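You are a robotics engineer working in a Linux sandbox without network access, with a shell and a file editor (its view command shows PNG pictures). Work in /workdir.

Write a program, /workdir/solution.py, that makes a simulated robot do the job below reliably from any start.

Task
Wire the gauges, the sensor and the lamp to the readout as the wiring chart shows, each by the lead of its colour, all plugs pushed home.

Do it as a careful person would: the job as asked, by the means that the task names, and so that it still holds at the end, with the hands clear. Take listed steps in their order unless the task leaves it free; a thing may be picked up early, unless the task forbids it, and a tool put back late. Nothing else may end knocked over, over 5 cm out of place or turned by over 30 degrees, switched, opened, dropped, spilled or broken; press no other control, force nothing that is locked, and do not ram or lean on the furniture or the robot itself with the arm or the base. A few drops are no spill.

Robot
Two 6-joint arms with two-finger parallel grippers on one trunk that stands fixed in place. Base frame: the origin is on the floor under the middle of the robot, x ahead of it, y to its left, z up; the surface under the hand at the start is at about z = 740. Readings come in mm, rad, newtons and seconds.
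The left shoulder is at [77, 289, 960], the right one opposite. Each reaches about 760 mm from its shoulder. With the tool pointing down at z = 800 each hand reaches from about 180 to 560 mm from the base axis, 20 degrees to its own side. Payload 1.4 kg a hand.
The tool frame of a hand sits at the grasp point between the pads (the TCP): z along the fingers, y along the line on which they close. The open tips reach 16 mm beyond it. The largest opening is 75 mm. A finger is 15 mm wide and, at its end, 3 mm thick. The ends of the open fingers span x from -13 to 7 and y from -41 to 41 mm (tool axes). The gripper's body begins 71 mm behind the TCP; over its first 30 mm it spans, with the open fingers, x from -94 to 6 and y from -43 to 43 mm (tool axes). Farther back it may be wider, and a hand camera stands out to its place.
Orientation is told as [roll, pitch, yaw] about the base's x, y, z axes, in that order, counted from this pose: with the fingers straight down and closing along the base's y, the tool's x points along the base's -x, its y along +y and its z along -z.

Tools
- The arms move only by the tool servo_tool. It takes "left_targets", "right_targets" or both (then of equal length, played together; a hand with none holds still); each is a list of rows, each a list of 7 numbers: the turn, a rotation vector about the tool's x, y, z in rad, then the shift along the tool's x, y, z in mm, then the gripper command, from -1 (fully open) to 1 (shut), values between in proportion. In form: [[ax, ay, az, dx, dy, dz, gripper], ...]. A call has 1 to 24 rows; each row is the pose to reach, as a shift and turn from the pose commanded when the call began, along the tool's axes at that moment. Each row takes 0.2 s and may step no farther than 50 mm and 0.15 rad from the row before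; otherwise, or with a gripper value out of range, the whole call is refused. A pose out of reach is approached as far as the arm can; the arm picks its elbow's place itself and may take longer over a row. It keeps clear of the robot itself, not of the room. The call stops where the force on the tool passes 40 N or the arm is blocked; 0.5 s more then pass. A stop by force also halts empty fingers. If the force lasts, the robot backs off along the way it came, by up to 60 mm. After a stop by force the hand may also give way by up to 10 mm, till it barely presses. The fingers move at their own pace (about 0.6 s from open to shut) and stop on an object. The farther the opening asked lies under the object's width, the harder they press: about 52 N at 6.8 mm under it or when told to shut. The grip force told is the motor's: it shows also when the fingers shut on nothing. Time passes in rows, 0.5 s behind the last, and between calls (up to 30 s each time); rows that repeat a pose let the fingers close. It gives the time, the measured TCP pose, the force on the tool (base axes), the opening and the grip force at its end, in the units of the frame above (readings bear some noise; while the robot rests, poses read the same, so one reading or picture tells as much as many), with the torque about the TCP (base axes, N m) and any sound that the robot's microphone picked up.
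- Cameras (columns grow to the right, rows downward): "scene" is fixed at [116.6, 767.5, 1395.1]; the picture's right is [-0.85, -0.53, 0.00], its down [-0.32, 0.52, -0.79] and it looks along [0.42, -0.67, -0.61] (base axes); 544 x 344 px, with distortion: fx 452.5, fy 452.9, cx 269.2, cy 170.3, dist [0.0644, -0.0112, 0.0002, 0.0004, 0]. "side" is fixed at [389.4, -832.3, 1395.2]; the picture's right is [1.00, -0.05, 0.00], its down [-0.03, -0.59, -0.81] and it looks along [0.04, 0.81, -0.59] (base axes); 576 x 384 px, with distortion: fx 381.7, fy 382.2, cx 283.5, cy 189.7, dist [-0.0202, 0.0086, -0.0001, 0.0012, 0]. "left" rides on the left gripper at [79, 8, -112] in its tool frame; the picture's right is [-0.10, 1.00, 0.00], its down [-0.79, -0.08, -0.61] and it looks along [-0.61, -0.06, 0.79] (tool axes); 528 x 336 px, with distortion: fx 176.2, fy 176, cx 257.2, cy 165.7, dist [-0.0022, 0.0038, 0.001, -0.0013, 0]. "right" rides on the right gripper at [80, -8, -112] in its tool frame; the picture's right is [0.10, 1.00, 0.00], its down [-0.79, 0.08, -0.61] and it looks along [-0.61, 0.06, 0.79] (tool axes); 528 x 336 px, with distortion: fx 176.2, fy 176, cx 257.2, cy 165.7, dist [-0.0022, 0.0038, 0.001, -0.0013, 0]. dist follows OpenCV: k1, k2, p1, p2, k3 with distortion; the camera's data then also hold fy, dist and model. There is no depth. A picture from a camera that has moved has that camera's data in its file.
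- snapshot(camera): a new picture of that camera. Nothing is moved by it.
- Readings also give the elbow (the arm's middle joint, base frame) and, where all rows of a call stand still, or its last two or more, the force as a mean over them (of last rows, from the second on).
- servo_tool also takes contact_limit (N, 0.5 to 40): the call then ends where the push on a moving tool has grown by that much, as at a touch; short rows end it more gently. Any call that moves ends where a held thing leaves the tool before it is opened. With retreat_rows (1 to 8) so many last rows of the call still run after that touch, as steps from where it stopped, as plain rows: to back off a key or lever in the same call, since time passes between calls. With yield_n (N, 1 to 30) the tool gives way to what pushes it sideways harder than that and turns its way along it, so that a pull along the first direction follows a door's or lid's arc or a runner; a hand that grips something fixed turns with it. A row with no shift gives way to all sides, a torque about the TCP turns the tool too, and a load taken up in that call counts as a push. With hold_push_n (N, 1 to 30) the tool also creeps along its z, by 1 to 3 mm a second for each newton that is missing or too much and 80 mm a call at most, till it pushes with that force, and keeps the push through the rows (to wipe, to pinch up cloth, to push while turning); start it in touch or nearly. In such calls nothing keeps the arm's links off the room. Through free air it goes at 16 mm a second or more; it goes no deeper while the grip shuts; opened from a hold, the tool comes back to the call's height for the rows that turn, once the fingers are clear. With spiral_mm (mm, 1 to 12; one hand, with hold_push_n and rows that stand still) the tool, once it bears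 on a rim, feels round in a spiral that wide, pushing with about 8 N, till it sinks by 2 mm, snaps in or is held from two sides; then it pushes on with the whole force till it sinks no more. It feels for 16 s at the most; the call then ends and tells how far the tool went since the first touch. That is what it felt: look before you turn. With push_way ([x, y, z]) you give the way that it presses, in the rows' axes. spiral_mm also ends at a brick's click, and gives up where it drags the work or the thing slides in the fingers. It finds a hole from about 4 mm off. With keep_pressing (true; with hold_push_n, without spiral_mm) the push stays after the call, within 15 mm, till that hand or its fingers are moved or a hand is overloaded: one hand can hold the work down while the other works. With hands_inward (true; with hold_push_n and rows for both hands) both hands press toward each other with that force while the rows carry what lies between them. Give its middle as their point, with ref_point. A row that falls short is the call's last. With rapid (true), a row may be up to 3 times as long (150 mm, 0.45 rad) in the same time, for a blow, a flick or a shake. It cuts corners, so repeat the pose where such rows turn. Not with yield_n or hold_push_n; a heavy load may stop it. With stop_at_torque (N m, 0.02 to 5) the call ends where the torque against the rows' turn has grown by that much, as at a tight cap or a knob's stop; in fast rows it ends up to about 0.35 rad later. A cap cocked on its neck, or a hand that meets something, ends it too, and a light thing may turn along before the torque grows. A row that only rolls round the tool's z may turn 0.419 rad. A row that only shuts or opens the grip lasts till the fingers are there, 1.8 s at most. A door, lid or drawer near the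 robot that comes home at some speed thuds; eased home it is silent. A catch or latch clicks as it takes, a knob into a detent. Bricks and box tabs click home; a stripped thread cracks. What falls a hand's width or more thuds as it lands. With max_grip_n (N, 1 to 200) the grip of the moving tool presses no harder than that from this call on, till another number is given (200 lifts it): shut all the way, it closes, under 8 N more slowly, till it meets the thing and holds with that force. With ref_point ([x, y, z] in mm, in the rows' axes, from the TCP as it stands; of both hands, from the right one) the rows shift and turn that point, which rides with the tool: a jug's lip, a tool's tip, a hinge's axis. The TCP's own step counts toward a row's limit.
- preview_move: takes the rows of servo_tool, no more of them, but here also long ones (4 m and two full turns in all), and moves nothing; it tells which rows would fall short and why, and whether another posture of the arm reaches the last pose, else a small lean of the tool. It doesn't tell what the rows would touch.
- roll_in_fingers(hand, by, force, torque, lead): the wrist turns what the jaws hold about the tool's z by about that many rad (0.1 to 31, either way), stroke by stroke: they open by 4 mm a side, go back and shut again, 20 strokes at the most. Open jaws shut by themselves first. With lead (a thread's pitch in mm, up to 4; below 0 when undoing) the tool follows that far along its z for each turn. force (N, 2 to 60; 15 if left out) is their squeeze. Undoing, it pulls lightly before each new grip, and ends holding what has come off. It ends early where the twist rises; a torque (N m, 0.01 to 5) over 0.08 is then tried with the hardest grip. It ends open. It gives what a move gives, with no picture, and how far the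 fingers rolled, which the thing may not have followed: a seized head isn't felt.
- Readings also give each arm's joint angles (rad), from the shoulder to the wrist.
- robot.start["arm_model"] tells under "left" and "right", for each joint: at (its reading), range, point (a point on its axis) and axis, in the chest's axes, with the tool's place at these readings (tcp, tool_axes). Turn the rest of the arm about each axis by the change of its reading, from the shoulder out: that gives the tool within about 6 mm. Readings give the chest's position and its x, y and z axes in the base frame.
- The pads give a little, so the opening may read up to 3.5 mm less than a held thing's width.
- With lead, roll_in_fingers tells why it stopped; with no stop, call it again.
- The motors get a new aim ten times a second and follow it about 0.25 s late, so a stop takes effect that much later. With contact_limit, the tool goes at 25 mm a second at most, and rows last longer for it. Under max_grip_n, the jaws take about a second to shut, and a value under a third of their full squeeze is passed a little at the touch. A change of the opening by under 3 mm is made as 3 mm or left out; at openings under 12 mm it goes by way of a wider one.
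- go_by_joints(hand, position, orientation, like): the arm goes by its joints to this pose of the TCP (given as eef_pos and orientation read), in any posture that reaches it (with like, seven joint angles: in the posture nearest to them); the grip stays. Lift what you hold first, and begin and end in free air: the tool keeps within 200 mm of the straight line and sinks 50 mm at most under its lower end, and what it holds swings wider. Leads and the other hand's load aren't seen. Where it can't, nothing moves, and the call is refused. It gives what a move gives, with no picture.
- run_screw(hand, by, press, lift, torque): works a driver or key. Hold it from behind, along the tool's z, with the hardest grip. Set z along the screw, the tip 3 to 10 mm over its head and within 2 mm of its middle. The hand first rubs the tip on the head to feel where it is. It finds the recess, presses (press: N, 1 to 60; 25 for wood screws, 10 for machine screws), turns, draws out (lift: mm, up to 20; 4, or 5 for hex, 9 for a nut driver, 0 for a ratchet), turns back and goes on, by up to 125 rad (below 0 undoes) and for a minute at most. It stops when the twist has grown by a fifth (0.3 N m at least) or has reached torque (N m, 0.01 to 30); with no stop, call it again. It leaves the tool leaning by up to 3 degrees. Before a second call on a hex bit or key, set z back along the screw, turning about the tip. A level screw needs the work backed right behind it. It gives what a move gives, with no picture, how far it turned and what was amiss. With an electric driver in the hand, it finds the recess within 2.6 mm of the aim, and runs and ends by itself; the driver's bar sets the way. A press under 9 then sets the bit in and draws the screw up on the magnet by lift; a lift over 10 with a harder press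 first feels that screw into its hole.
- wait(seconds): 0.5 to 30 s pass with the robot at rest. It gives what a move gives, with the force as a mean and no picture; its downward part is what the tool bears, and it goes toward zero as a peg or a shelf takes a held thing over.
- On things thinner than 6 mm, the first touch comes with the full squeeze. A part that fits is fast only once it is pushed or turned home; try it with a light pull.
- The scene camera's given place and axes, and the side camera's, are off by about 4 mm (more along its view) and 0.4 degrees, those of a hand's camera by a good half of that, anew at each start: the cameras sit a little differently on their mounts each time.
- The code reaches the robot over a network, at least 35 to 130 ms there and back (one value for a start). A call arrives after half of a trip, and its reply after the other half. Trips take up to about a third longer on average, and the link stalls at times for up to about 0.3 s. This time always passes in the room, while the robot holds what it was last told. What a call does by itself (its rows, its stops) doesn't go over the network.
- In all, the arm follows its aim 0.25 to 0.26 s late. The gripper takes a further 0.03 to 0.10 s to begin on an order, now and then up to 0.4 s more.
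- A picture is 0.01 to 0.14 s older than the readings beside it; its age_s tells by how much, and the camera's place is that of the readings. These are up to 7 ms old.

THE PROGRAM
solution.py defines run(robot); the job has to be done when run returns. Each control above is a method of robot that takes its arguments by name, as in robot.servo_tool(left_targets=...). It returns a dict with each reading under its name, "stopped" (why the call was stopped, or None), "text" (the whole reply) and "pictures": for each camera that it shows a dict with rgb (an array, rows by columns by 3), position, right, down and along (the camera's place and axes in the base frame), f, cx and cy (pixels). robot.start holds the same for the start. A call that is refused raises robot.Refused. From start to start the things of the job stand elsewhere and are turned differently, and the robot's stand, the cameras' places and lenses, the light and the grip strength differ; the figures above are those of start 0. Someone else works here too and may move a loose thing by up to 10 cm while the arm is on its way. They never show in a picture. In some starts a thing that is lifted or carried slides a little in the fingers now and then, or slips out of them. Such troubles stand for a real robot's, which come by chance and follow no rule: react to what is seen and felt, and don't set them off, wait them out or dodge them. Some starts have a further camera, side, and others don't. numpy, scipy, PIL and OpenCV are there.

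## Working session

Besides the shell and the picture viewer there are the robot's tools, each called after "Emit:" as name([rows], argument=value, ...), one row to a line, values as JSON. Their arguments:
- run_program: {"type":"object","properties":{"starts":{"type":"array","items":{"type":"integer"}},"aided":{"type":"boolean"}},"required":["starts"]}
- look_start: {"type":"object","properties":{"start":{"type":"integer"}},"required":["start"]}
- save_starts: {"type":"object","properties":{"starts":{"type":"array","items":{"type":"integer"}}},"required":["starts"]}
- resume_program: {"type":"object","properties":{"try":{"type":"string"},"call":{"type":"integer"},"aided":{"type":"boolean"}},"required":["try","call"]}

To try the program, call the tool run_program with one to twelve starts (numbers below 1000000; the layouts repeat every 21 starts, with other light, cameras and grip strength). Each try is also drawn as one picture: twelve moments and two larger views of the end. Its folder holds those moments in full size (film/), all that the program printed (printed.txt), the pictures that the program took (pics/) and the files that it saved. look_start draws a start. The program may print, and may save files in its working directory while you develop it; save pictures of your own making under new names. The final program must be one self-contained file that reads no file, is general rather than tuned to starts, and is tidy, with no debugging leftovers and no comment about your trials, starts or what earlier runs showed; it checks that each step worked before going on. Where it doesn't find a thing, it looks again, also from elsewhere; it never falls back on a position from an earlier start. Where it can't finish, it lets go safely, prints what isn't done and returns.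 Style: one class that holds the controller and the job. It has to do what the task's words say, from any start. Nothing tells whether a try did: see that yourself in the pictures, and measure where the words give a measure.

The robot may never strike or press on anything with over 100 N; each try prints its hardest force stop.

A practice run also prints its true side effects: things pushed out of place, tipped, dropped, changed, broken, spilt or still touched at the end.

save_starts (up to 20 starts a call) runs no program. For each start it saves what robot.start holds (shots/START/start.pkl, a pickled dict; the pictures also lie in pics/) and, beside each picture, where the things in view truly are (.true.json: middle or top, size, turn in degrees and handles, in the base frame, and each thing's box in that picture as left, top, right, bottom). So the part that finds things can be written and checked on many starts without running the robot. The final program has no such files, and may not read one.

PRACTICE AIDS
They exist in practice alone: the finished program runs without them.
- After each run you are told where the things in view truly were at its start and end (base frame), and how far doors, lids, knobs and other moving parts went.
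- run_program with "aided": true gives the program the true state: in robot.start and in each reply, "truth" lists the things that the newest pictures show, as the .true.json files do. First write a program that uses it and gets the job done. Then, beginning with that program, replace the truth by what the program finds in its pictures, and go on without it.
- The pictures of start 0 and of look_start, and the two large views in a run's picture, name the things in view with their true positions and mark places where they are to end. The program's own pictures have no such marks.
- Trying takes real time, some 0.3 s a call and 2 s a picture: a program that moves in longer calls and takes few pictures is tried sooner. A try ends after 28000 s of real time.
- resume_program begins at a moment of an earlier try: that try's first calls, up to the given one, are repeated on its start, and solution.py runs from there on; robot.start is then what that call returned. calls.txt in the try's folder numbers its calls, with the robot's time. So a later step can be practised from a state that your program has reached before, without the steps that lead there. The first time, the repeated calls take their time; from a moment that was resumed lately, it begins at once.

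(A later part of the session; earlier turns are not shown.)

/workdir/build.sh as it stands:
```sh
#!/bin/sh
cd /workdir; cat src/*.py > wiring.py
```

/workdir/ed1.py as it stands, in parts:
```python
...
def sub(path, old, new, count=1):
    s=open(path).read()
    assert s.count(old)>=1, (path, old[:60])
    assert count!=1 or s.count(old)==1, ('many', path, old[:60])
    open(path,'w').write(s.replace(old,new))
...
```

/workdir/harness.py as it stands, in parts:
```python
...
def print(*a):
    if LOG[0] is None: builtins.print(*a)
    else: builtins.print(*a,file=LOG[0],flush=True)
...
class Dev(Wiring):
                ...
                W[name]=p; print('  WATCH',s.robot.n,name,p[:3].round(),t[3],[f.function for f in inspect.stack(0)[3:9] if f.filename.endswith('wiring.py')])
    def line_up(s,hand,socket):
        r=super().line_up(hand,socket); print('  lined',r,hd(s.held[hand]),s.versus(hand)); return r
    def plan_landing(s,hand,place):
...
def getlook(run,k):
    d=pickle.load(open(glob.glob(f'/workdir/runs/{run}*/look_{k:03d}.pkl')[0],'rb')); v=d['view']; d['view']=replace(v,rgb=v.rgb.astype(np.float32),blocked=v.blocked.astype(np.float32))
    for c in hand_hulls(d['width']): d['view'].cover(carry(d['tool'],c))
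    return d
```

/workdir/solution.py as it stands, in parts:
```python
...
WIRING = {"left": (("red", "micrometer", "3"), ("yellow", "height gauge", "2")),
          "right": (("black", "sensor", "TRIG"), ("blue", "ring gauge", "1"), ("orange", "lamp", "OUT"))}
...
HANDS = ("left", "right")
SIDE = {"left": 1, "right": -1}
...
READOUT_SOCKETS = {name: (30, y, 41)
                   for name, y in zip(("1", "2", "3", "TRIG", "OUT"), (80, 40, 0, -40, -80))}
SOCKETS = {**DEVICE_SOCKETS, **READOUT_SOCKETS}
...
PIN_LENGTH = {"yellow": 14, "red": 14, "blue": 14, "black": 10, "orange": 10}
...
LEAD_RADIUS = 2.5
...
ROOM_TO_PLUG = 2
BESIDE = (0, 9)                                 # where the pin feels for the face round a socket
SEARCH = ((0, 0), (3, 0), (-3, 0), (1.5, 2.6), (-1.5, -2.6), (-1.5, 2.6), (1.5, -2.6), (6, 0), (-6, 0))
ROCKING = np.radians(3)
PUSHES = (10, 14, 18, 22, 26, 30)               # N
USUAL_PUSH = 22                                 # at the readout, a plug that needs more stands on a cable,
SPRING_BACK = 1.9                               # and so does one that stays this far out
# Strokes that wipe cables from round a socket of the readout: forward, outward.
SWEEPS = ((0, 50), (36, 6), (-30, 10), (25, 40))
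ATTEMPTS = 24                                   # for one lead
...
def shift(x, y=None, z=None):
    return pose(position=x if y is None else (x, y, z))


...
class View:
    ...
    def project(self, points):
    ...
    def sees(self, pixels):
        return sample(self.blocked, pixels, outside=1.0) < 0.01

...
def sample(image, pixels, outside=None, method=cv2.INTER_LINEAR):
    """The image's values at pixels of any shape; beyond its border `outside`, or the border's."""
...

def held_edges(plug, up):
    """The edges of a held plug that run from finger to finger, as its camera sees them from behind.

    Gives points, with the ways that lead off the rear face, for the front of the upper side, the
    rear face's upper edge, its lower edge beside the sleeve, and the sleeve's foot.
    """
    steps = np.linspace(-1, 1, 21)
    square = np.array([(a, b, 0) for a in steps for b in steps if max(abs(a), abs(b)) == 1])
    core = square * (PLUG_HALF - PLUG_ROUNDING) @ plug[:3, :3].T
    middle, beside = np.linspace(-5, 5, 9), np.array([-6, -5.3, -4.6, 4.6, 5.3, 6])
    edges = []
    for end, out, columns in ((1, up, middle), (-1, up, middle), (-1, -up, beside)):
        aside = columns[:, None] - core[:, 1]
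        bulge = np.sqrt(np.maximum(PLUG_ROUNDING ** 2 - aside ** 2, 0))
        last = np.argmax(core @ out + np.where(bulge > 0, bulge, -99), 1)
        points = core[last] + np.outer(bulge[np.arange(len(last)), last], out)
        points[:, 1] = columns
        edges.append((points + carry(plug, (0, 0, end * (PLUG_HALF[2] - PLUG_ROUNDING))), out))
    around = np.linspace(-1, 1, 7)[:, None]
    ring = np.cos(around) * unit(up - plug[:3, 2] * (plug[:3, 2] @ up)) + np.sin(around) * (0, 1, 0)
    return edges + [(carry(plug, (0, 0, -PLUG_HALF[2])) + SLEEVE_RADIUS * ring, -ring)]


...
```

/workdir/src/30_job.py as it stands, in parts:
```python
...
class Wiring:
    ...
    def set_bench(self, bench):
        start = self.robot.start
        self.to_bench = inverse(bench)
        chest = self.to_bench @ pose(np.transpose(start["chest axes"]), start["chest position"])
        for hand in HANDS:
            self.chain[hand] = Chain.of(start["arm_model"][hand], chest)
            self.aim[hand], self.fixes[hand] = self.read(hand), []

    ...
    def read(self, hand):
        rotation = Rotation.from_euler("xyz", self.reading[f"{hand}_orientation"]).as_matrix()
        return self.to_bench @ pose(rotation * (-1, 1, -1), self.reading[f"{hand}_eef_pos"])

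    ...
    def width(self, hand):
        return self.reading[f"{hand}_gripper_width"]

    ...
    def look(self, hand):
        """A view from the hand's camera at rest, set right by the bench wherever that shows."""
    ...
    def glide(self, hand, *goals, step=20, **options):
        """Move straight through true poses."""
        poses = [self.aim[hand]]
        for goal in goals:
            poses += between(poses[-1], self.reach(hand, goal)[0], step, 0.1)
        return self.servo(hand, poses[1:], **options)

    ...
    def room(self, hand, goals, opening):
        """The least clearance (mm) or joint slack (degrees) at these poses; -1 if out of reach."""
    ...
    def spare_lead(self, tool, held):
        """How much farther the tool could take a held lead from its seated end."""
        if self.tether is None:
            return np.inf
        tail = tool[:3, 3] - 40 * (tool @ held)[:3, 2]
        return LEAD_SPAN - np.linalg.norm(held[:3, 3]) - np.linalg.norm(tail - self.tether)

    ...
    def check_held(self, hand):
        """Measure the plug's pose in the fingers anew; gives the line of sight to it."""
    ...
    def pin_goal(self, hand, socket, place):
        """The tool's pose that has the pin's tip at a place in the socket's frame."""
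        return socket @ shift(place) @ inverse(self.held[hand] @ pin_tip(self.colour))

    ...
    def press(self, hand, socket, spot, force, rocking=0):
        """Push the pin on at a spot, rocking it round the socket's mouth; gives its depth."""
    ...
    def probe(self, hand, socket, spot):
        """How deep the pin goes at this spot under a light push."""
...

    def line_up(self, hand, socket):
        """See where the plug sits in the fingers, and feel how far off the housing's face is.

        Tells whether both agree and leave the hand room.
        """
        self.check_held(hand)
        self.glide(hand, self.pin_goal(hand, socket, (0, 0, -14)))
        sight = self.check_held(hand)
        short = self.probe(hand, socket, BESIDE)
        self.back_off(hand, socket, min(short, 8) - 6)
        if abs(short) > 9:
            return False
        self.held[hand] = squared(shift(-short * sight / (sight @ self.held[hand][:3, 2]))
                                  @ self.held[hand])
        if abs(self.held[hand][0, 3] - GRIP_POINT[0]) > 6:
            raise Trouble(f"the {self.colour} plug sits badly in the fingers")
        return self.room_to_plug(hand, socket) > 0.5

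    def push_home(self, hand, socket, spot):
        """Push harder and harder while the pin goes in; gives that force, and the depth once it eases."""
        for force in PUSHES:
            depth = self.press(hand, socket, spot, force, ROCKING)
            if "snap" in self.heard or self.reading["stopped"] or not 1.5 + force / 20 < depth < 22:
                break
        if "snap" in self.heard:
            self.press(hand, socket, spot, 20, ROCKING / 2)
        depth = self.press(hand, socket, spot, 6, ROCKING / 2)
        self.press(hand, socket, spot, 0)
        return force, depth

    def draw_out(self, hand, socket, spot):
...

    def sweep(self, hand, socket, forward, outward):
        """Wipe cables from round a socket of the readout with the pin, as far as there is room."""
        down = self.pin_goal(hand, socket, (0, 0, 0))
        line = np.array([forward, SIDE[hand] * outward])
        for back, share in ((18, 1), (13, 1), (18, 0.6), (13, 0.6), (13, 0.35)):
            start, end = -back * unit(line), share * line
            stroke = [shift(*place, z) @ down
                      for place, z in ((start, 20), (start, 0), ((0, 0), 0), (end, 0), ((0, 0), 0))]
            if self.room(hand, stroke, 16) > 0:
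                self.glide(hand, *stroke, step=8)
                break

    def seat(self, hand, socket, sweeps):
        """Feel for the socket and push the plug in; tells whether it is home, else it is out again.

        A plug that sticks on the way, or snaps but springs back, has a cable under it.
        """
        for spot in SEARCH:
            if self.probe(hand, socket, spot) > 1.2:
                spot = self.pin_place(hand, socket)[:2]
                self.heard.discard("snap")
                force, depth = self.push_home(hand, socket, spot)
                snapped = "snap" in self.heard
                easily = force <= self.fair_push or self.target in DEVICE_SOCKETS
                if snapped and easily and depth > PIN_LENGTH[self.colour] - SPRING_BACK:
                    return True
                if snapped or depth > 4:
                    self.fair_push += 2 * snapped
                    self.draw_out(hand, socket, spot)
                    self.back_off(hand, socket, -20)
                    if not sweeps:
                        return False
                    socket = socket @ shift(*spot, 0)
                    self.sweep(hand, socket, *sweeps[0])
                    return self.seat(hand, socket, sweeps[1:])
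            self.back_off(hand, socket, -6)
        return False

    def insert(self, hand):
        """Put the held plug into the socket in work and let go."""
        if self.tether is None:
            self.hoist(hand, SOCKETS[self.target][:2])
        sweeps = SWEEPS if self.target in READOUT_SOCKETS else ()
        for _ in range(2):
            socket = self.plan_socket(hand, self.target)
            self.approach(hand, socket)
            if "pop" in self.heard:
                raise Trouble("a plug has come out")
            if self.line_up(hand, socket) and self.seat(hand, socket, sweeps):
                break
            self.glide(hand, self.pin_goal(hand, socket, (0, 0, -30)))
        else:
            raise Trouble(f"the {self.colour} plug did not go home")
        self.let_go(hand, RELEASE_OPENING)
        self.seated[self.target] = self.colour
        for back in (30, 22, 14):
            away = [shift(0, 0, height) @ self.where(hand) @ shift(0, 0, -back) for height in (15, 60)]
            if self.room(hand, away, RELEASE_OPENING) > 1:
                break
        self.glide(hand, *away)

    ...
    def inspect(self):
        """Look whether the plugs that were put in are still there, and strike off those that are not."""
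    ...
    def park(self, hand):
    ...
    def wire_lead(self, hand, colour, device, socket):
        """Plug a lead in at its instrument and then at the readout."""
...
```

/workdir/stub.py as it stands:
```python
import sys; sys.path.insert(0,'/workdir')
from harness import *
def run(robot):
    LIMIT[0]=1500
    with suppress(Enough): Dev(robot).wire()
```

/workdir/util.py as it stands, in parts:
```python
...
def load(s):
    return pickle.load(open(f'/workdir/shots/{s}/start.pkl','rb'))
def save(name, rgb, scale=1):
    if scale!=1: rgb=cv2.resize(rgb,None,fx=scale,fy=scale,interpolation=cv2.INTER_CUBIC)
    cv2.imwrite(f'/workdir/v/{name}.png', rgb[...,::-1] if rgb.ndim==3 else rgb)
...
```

View /workdir/v/a.png

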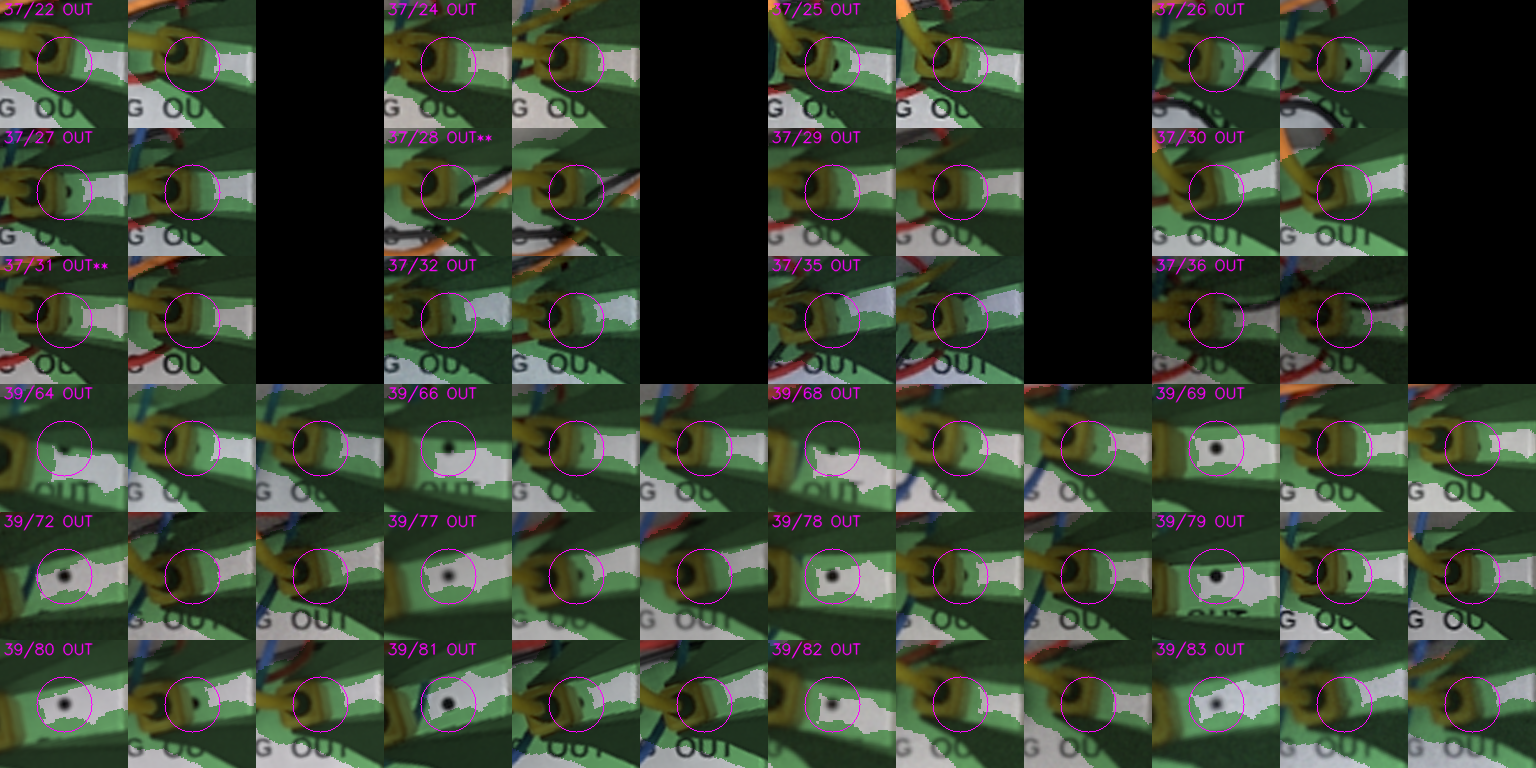

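```bash
cd /workdir; cp -r src src_041; cat ed1.py; cat > e41.py <<'E'
from ed1 import *
sub(H,'''BESIDE = (0, 9)                                 # where the pin feels for the face round a socket
''','''BESIDE = np.array([0, 9])                       # where the pin feels for the face round a socket
FOOTPRINT = 12.5                                # no cable may lie this near to a socket of the readout
PEEPS = ((-28, 28), (-10, 38), (-40, 0))        # where the pin stands back and aside to show that
''')
sub(P,'''def held_edges(''','''def cable_by_socket(view, name):
    """The level way in which to wipe a cable from round a socket of the readout, or None if it is free.

    On the white top every cable is a stripe that is dark in one colour at least; what looks
    wider than that is high above it.
    """
    steps = np.arange(-24, 24.1, 0.5)
    grid = np.stack(np.meshgrid(steps, steps, [LEAD_RADIUS]), -1)[:, :, 0]
    pixels = view.project(grid + SOCKETS[name])
    shade = sample(view.rgb, pixels).min(-1)
    around = cv2.morphologyEx(shade, cv2.MORPH_CLOSE, cv2.getStructuringElement(cv2.MORPH_ELLIPSE, (15, 15)))
    radius = np.linalg.norm(grid[..., :2], axis=-1)
    stripes = (shade < 0.6 * around) & view.sees(pixels) & (radius > 5)
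    if (stripes & (radius < FOOTPRINT)).sum() < 20:
        return None
    places = grid[stripes & (radius < FOOTPRINT + 3)][:, :2]
    across = np.linalg.eigh(np.cov(places.T))[1][:, 0]
    return across * np.copysign(1, across @ places.mean(0))


def held_edges(''')
sub(J,'''    def line_up(self, hand, socket):
        """See where the plug sits in the fingers, and feel how far off the housing's face is.

        Tells whether both agree and leave the hand room.
        """
        self.check_held(hand)
''','''    def peep(self, hand, socket):
        """Look past the held plug at a socket of the readout; gives the way to wipe a cable off, or None."""
        side = np.sign((self.tether - socket[:3, 3]) @ socket[:3, 1])
        for (back, aside), sign in product(PEEPS, (side, -side)):
            tool = self.pin_goal(hand, socket, (back, sign * aside, -35))
            if self.room(hand, [tool], 16) > 4 and self.spare_lead(tool, self.held[hand]) > 5:
                self.glide(hand, self.pin_goal(hand, socket, (0, 0, -35)), tool)
                way = cable_by_socket(self.look(hand), self.target)
                self.glide(hand, self.pin_goal(hand, socket, (0, 0, -30)))
                return way
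        return None

    def prepare(self, hand, socket):
        """Line the plug up, and wipe off the cables that are seen where it is to stand.

        Tells whether it is ready to go in.  A cable that keeps coming back is wiped across the socket.
        """
        for stroke in WIPES:
            way = self.peep(hand, socket) if self.target in READOUT_SOCKETS else None
            if way is None:
                return self.line_up(hand, socket, BESIDE)
            if not self.line_up(hand, socket, -np.linalg.norm(BESIDE) * way @ socket[:2, :2]):
                return False
            self.sweep(hand, socket, stroke * way)
        return True

    def line_up(self, hand, socket, spot):
        """See where the plug sits in the fingers, and feel at a spot how far off the housing's face is.

        Tells whether both agree and leave the hand room.
        """
        self.check_held(hand)
''')
sub(J,'short = self.probe(hand, socket, BESIDE)','short = self.probe(hand, socket, spot)')
sub(J,'''        depth = self.press(hand, socket, spot, 6, ROCKING / 2)
        self.press(hand, socket, spot, 0)
        return force, depth
''','''        return force, self.press(hand, socket, spot, 6, ROCKING / 2)
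''')
sub(J,'''    def sweep(self, hand, socket, forward, outward):''','''    def sweep(self, hand, socket, line):''')
sub(J,'''        line = np.array([forward, SIDE[hand] * outward])
''','')
sub(J,'''depth > PIN_LENGTH[self.colour] - SPRING_BACK:
                    return True
''','''depth > PIN_LENGTH[self.colour] - SPRING_BACK:
                    for force in (LAST_PUSH, 0):
                        self.press(hand, socket, spot, force)
                    return True
''')
sub(J,'self.sweep(hand, socket, *sweeps[0])','self.sweep(hand, socket, np.multiply(sweeps[0], (1, SIDE[hand])))')
sub(J,'if self.line_up(hand, socket) and self.seat','if self.prepare(hand, socket) and self.seat')
sub(J,'self.press(hand, socket, spot, 20, ROCKING / 2)','self.press(hand, socket, spot, LAST_PUSH, ROCKING / 2)')
sub(H,'''USUAL_PUSH = 22 ''','''LAST_PUSH = 20                                  # once a plug has snapped in
USUAL_PUSH = 22 ''')
sub(H,'''# Strokes that wipe cables from round a socket of the readout: forward, outward.
''','''WIPES = (36, 50, -45)                           # strokes against a cable that is seen there
# Strokes against one that is only felt: forward, outward.
''')
E
python e41.py && sh build.sh && python - <<'E'
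import re
s=open('/workdir/harness.py').read()
s=s.replace("""    def line_up(s,hand,socket):
        r=super().line_up(hand,socket)""","""    def peep(s,hand,socket):
        k=s.k; r=super().peep(hand,socket); print('  peep',s.k if s.k>k else 'NONE',r if r is None else r.round(2).tolist()); return r
    def line_up(s,hand,socket,*a):
        r=super().line_up(hand,socket,*a)""")
open('/workdir/harness.py','w').write(s)
E
cat > stub_res.py <<'E'
import sys; sys.path.insert(0,'/workdir')
from harness import *
class Proxy:
    def __init__(s,r,start): s._r=r; s.start=start
    def __getattr__(s,n): return getattr(s._r,n)
def revive(robot,missing):
    n=int(os.getcwd().split('start')[-1].split('_')[0])
    job=Dev(Proxy(robot,pickle.load(open(f'/workdir/shots/{n}/start.pkl','rb'))))
    job.reading=robot.start; O=pickle.load(open('/workdir/O.pkl','rb'))[n%21]
    job.set_bench(shift(*O[:2],740)); job.opening={h:job.width(h) for h in HANDS}
    job.seated={x:c for h in HANDS for c,*names in WIRING[h] for x in names if x not in missing}
    return job
def run(robot):
    job=revive(robot,MISSING)
    job.look(HAND)
    job.wire_lead(HAND,*WIRING[HAND][LEAD])
    job.park(HAND); job.inspect()
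E
(cat stub_res.py; echo "MISSING=('OUT',); HAND='right'; LEAD=2") > solution.py; sed -n 716,724p runs/041_start117/calls.txt; grep -n "def sweep" -A14 src/30_job.py
```

```text
import re
def sub(path, old, new, count=1):
    s=open(path).read()
    assert s.count(old)>=1, (path, old[:60])
    assert count!=1 or s.count(old)==1, ('many', path, old[:60])
    open(path,'w').write(s.replace(old,new))
def cut(path, start, end, new):
    s=open(path).read()
    a=s.index(start); b=s.index(end,a+1) if end else len(s)
    open(path,'w').write(s[:a]+new+s[b:])
H,V,P,J='src/00_head.py','src/10_vision.py','src/20_plugs.py','src/30_job.py'
716 1022.6 s servo_tool
717 1025.3 s servo_tool
718 1026.3 s servo_tool
719 1027.3 s servo_tool
720 1029.1 s servo_tool
721 1032.0 s servo_tool
722 1033.1 s wait
723 1033.2 s snapshot
724 1039.7 s servo_tool
786:    def sweep(self, hand, socket, line):
787-        """Wipe cables from round a socket of the readout with the pin, as far as there is room."""
788-        down = self.pin_goal(hand, socket, (0, 0, 0))
789-        for back, share in ((18, 1), (13, 1), (18, 0.6), (13, 0.6), (13, 0.35)):
790-            start, end = -back * unit(line), share * line
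791-            stroke = [shift(*place, z) @ down
792-                      for place, z in ((start, 20), (start, 0), ((0, 0), 0), (end, 0), ((0, 0), 0))]
793-            if self.room(hand, stroke, 16) > 0:
794-                self.glide(hand, *stroke, step=8)
795-                break
796-
797-    def seat(self, hand, socket, sweeps):
798-        """Feel for the socket and push the plug in; tells whether it is home, else it is out again.
799-
800-        A plug that sticks on the way, or snaps but springs back, has a cable under it.
```

Emit:
save_starts(starts=[117,118])

```text
shots/117: start.pkl, pics/000_scene.true.json, pics/000_right.true.json, pics/000_left.true.json, pics/000_side.true.json
shots/118: start.pkl, pics/000_scene.true.json, pics/000_right.true.json, pics/000_left.true.json, pics/000_side.true.json
```

Emit:
resume_program(try="041_start117", call=720, aided=true)

```text
start 117: the program ran to its end; ended at 1151 s after 86 calls; force stops 0; side effects: none; picture: runs/046_start117/film.png
truly, at the start (base frame, mm): yellow lead middle [451.0, 396.0, 743.0]; yellow plug middle [434.0, 284.0, 748.0], turned 57.0 degrees; yellow plug middle [364.0, 323.0, 748.0], turned 75.0 degrees; red lead middle [580.0, 548.0, 743.0]; red plug middle [551.0, 438.0, 748.0], turned 50.0 degrees; red plug middle [485.0, 485.0, 748.0], turned 69.0 degrees; blue lead middle [462.0, -386.0, 743.0]; blue plug middle [501.0, -280.0, 748.0], turned 98.0 degrees; blue plug middle [421.0, -281.0, 748.0], turned 96.0 degrees; black lead middle [632.0, -384.0, 743.0]; black plug middle [641.0, -273.0, 748.0], turned 105.0 degrees; black plug middle [564.0, -296.0, 748.0], turned 99.0 degrees; orange lead middle [413.0, -259.0, 743.0]; orange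 plug middle [463.0, -160.0, 748.0], turned 87.0 degrees; orange plug middle [384.0, -152.0, 748.0], turned 87.0 degrees; end mill pack middle [342.0, -830.0, 758.0], turned -86.0 degrees
truly, at the end (base frame, mm): yellow lead middle [434.0, 185.0, 794.0]; yellow plug middle [382.0, 120.0, 795.0], turned -90.0 degrees; yellow plug middle [502.0, 285.0, 774.0], turned 91.0 degrees; red lead middle [425.0, 66.0, 782.0]; red plug middle [382.0, 80.0, 795.0], turned 83.0 degrees; red plug middle [502.0, 150.0, 774.0], turned -100.0 degrees; blue lead middle [392.0, 64.0, 837.0]; blue plug middle [382.0, 160.0, 795.0], turned -10.0 degrees; blue plug middle [502.0, 25.0, 774.0], turned -109.0 degrees; black lead middle [376.0, 0.0, 802.0]; black plug middle [382.0, 41.0, 798.0], turned 110.0 degrees; black plug middle [499.0, -69.0, 774.0], turned -111.0 degrees; orange lead middle [431.0, -40.0, 794.0]; orange plug middle [382.0, 0.0, 797.0], turned 100.0 degrees; orange plug middle [499.0, -155.0, 775.0], turned -178.0 degrees
```

```bash
cd /workdir; cat runs/045*/log.txt | grep -v "look " | cut -c1-160 | tail -70
```

```text
cat: 'runs/045*/log.txt': No such file or directory
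```

```bash
cd /workdir; cat runs/046*/log.txt | grep -v "look " | cut -c1-160 | tail -42; cat > t87.py <<'E'
import sys,glob,re; from harness import *; import util
ims=[]
for f in sorted(g for r in sys.argv[1].split(',') for g in glob.glob(f'runs/{r}*/log.txt')):
    L=[l.strip() for l in open(f)]; run=f.split('/')[1]
    for l in L:
        if l.startswith('socket'): name=l.split()[1]
        if l.startswith('peep') and 'NONE' not in l:
            v=getlook(run,int(l.split()[1]))['view']; way=cable_by_socket(v,name)
            if len(sys.argv)>2 and way is None: continue
            s=np.arange(-32,32,.5); g=np.stack(np.meshgrid(-s,-s,[43.]),-1)[:,:,0][...,[1,0,2]]+(*SOCKETS[name][:2],0)
            px=v.project(g); im=255*(sample(v.rgb,px,method=cv2.INTER_CUBIC).clip(0,255)/255)**.8
            im[~v.sees(px)]*=(.5,.8,.5); im=np.ascontiguousarray(im.astype(np.uint8)); cv2.circle(im,(64,64),25,(255,0,255),1)
            if way is not None: cv2.line(im,(64,64),(int(64-40*way[1]),int(64-40*way[0])),(0,255,255),1)
            ims.append(util.lab(im,run[9:]+' '+name[:2]+' '+l.split()[1]))
util.save('a',util.grid(ims[:96],min(12,len(ims))),3 if len(ims)<5 else 1); print(len(ims))
E
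python t87.py 046
```

```text
  WATCH 1 micrometer [0. 0. 0.] 90 []
  WATCH 1 3 [-0.  0.  1.] 0 []
  WATCH 1 height gauge [0. 0. 0.] 90 []
  WATCH 1 2 [-0.  0.  1.] 0 []
  WATCH 1 sensor [ 0.  1. -1.] 89 []
  WATCH 1 TRIG [-0.  1.  0.] 2 []
  WATCH 1 ring gauge [0. 0. 0.] 90 []
  WATCH 1 1 [-0.  0.  1.] 0 []
  WATCH 1 lamp [-1.  0. -1.] 88 []
  survey 2 0.96 [  74. -418.] h-51;
  PICK [  74. -418.] h-51 (47, 0) t 1035.4
  closed roll -0 pitch 0 bend 39
  grip w 15.0
  held 6 True w 15.0 [-3.  16.4] a-43 T-e [ 0.7 -1.9  1.7] tilt 90/90
  socket OUT heading -80 lean 0
  peep 8 [-0.77, -0.64]
  check 9 clear 12.9 w 15.0 [-2.6 16.7] a-42 T-e [ 0.3 -1.1 -0.4] tilt 0/1
  check 10 clear 11.8 w 15.0 [-2.6 16.7] a-43 T-e [ 0.1 -1.8 -0.4] tilt 1/1
  press 6 [5.4 8.4 1.5] F [-2. -0. -6.] False true [4. 8. 1.] 0
  lined True [-1.8 15.4] a-43 T-e [-1.1 -0.2  2.1] tilt 0/0
  SWEEP (array([-27.7, -23. ]),)
  peep 11 None
  check 12 clear 11.7 w 15.0 [-1.8 15.4] a-42 T-e [ 0.1 -1.1  0.9] tilt 0/1
  check 13 clear 11.2 w 15.0 [-1.6 15.5] a-42 T-e [ 0.7 -1.1  0.9] tilt 1/0
  press 6 [0.8 8.8 0.9] F [-1. -2. -8.] False true [1. 7. 1.] 0
  lined True [-1.2 14.7] a-42 T-e [ 0.6 -1.1  2.8] tilt 1/1
  press 6 [-0.   1.1  2.4] F [-2. -0. -7.] False true [ 0. -0.  4.] 1
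  press 10 [-0.1  1.1  4.4] F [ -0.  -0. -10.] False true [1. 0. 6.] 1
   SOUND 65 heard: snap
  press 14 [-1.1  1.1  8.4] F [ -1.  -1. -13.] True true [ 1.  0. 11.] 2
  press 20 [ 1.4 -1.4  9.2] F [ -2.   0. -20.] False true [ 0. -0. 11.] 1
  press 6 [0.3 0.7 8.7] F [-5. -1. -9.] False true [ 0. -0. 11.] 1
  press 20 [ 0.8 -1.4  9.3] F [  0.   1. -19.] False true [ 0. -0. 11.] 0
  press 0 [0.9 0.7 8.7] F [-6. -2. -5.] False true [ 0. -0. 11.] 1
  WATCH 69 OUT [-0.  0.  1.] 1 ['wire_lead']
DONE OUT t 1118.3
  inspect 14 {'micr': 1.0, '3': 1.0, 'heig': 1.0, '2': 1.0, 'sens': 1.0, 'TRIG': 1.0, 'ring': 1.0, '1': 1.0, 'lamp': 1.0}
  inspect 15 {'micr': 1.0, 'sens': 1.0, 'ring': 1.0, '1': 1.0}
  inspect 16 {'micr': 1.0, '3': 0.8, 'heig': 1.0, '2': 1.0, 'sens': 1.0, 'TRIG': 0.4, 'ring': 1.0, 'lamp': 1.0, 'OUT': 1.0}
  inspect 17 {'micr': 1.0, 'sens': 1.0, 'ring': 1.0, 'OUT': 1.0}
2
```

View /workdir/v/a.png

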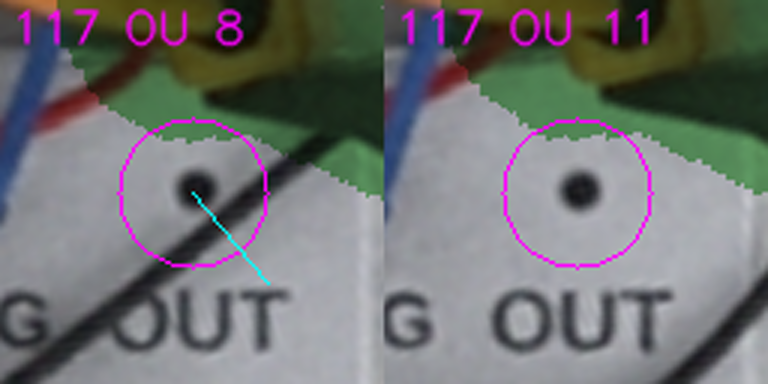

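```bash
cd /workdir; python - <<'E'
from ed1 import *
sub(H,'PEEPS = ((-28, 28), (-10, 38), (-40, 0))        #','PEEPS = ((-33, 33), (-12, 44), (-45, 0))        #')
E
sh build.sh; cp stub.py solution.py
```

```text
(no output)
```

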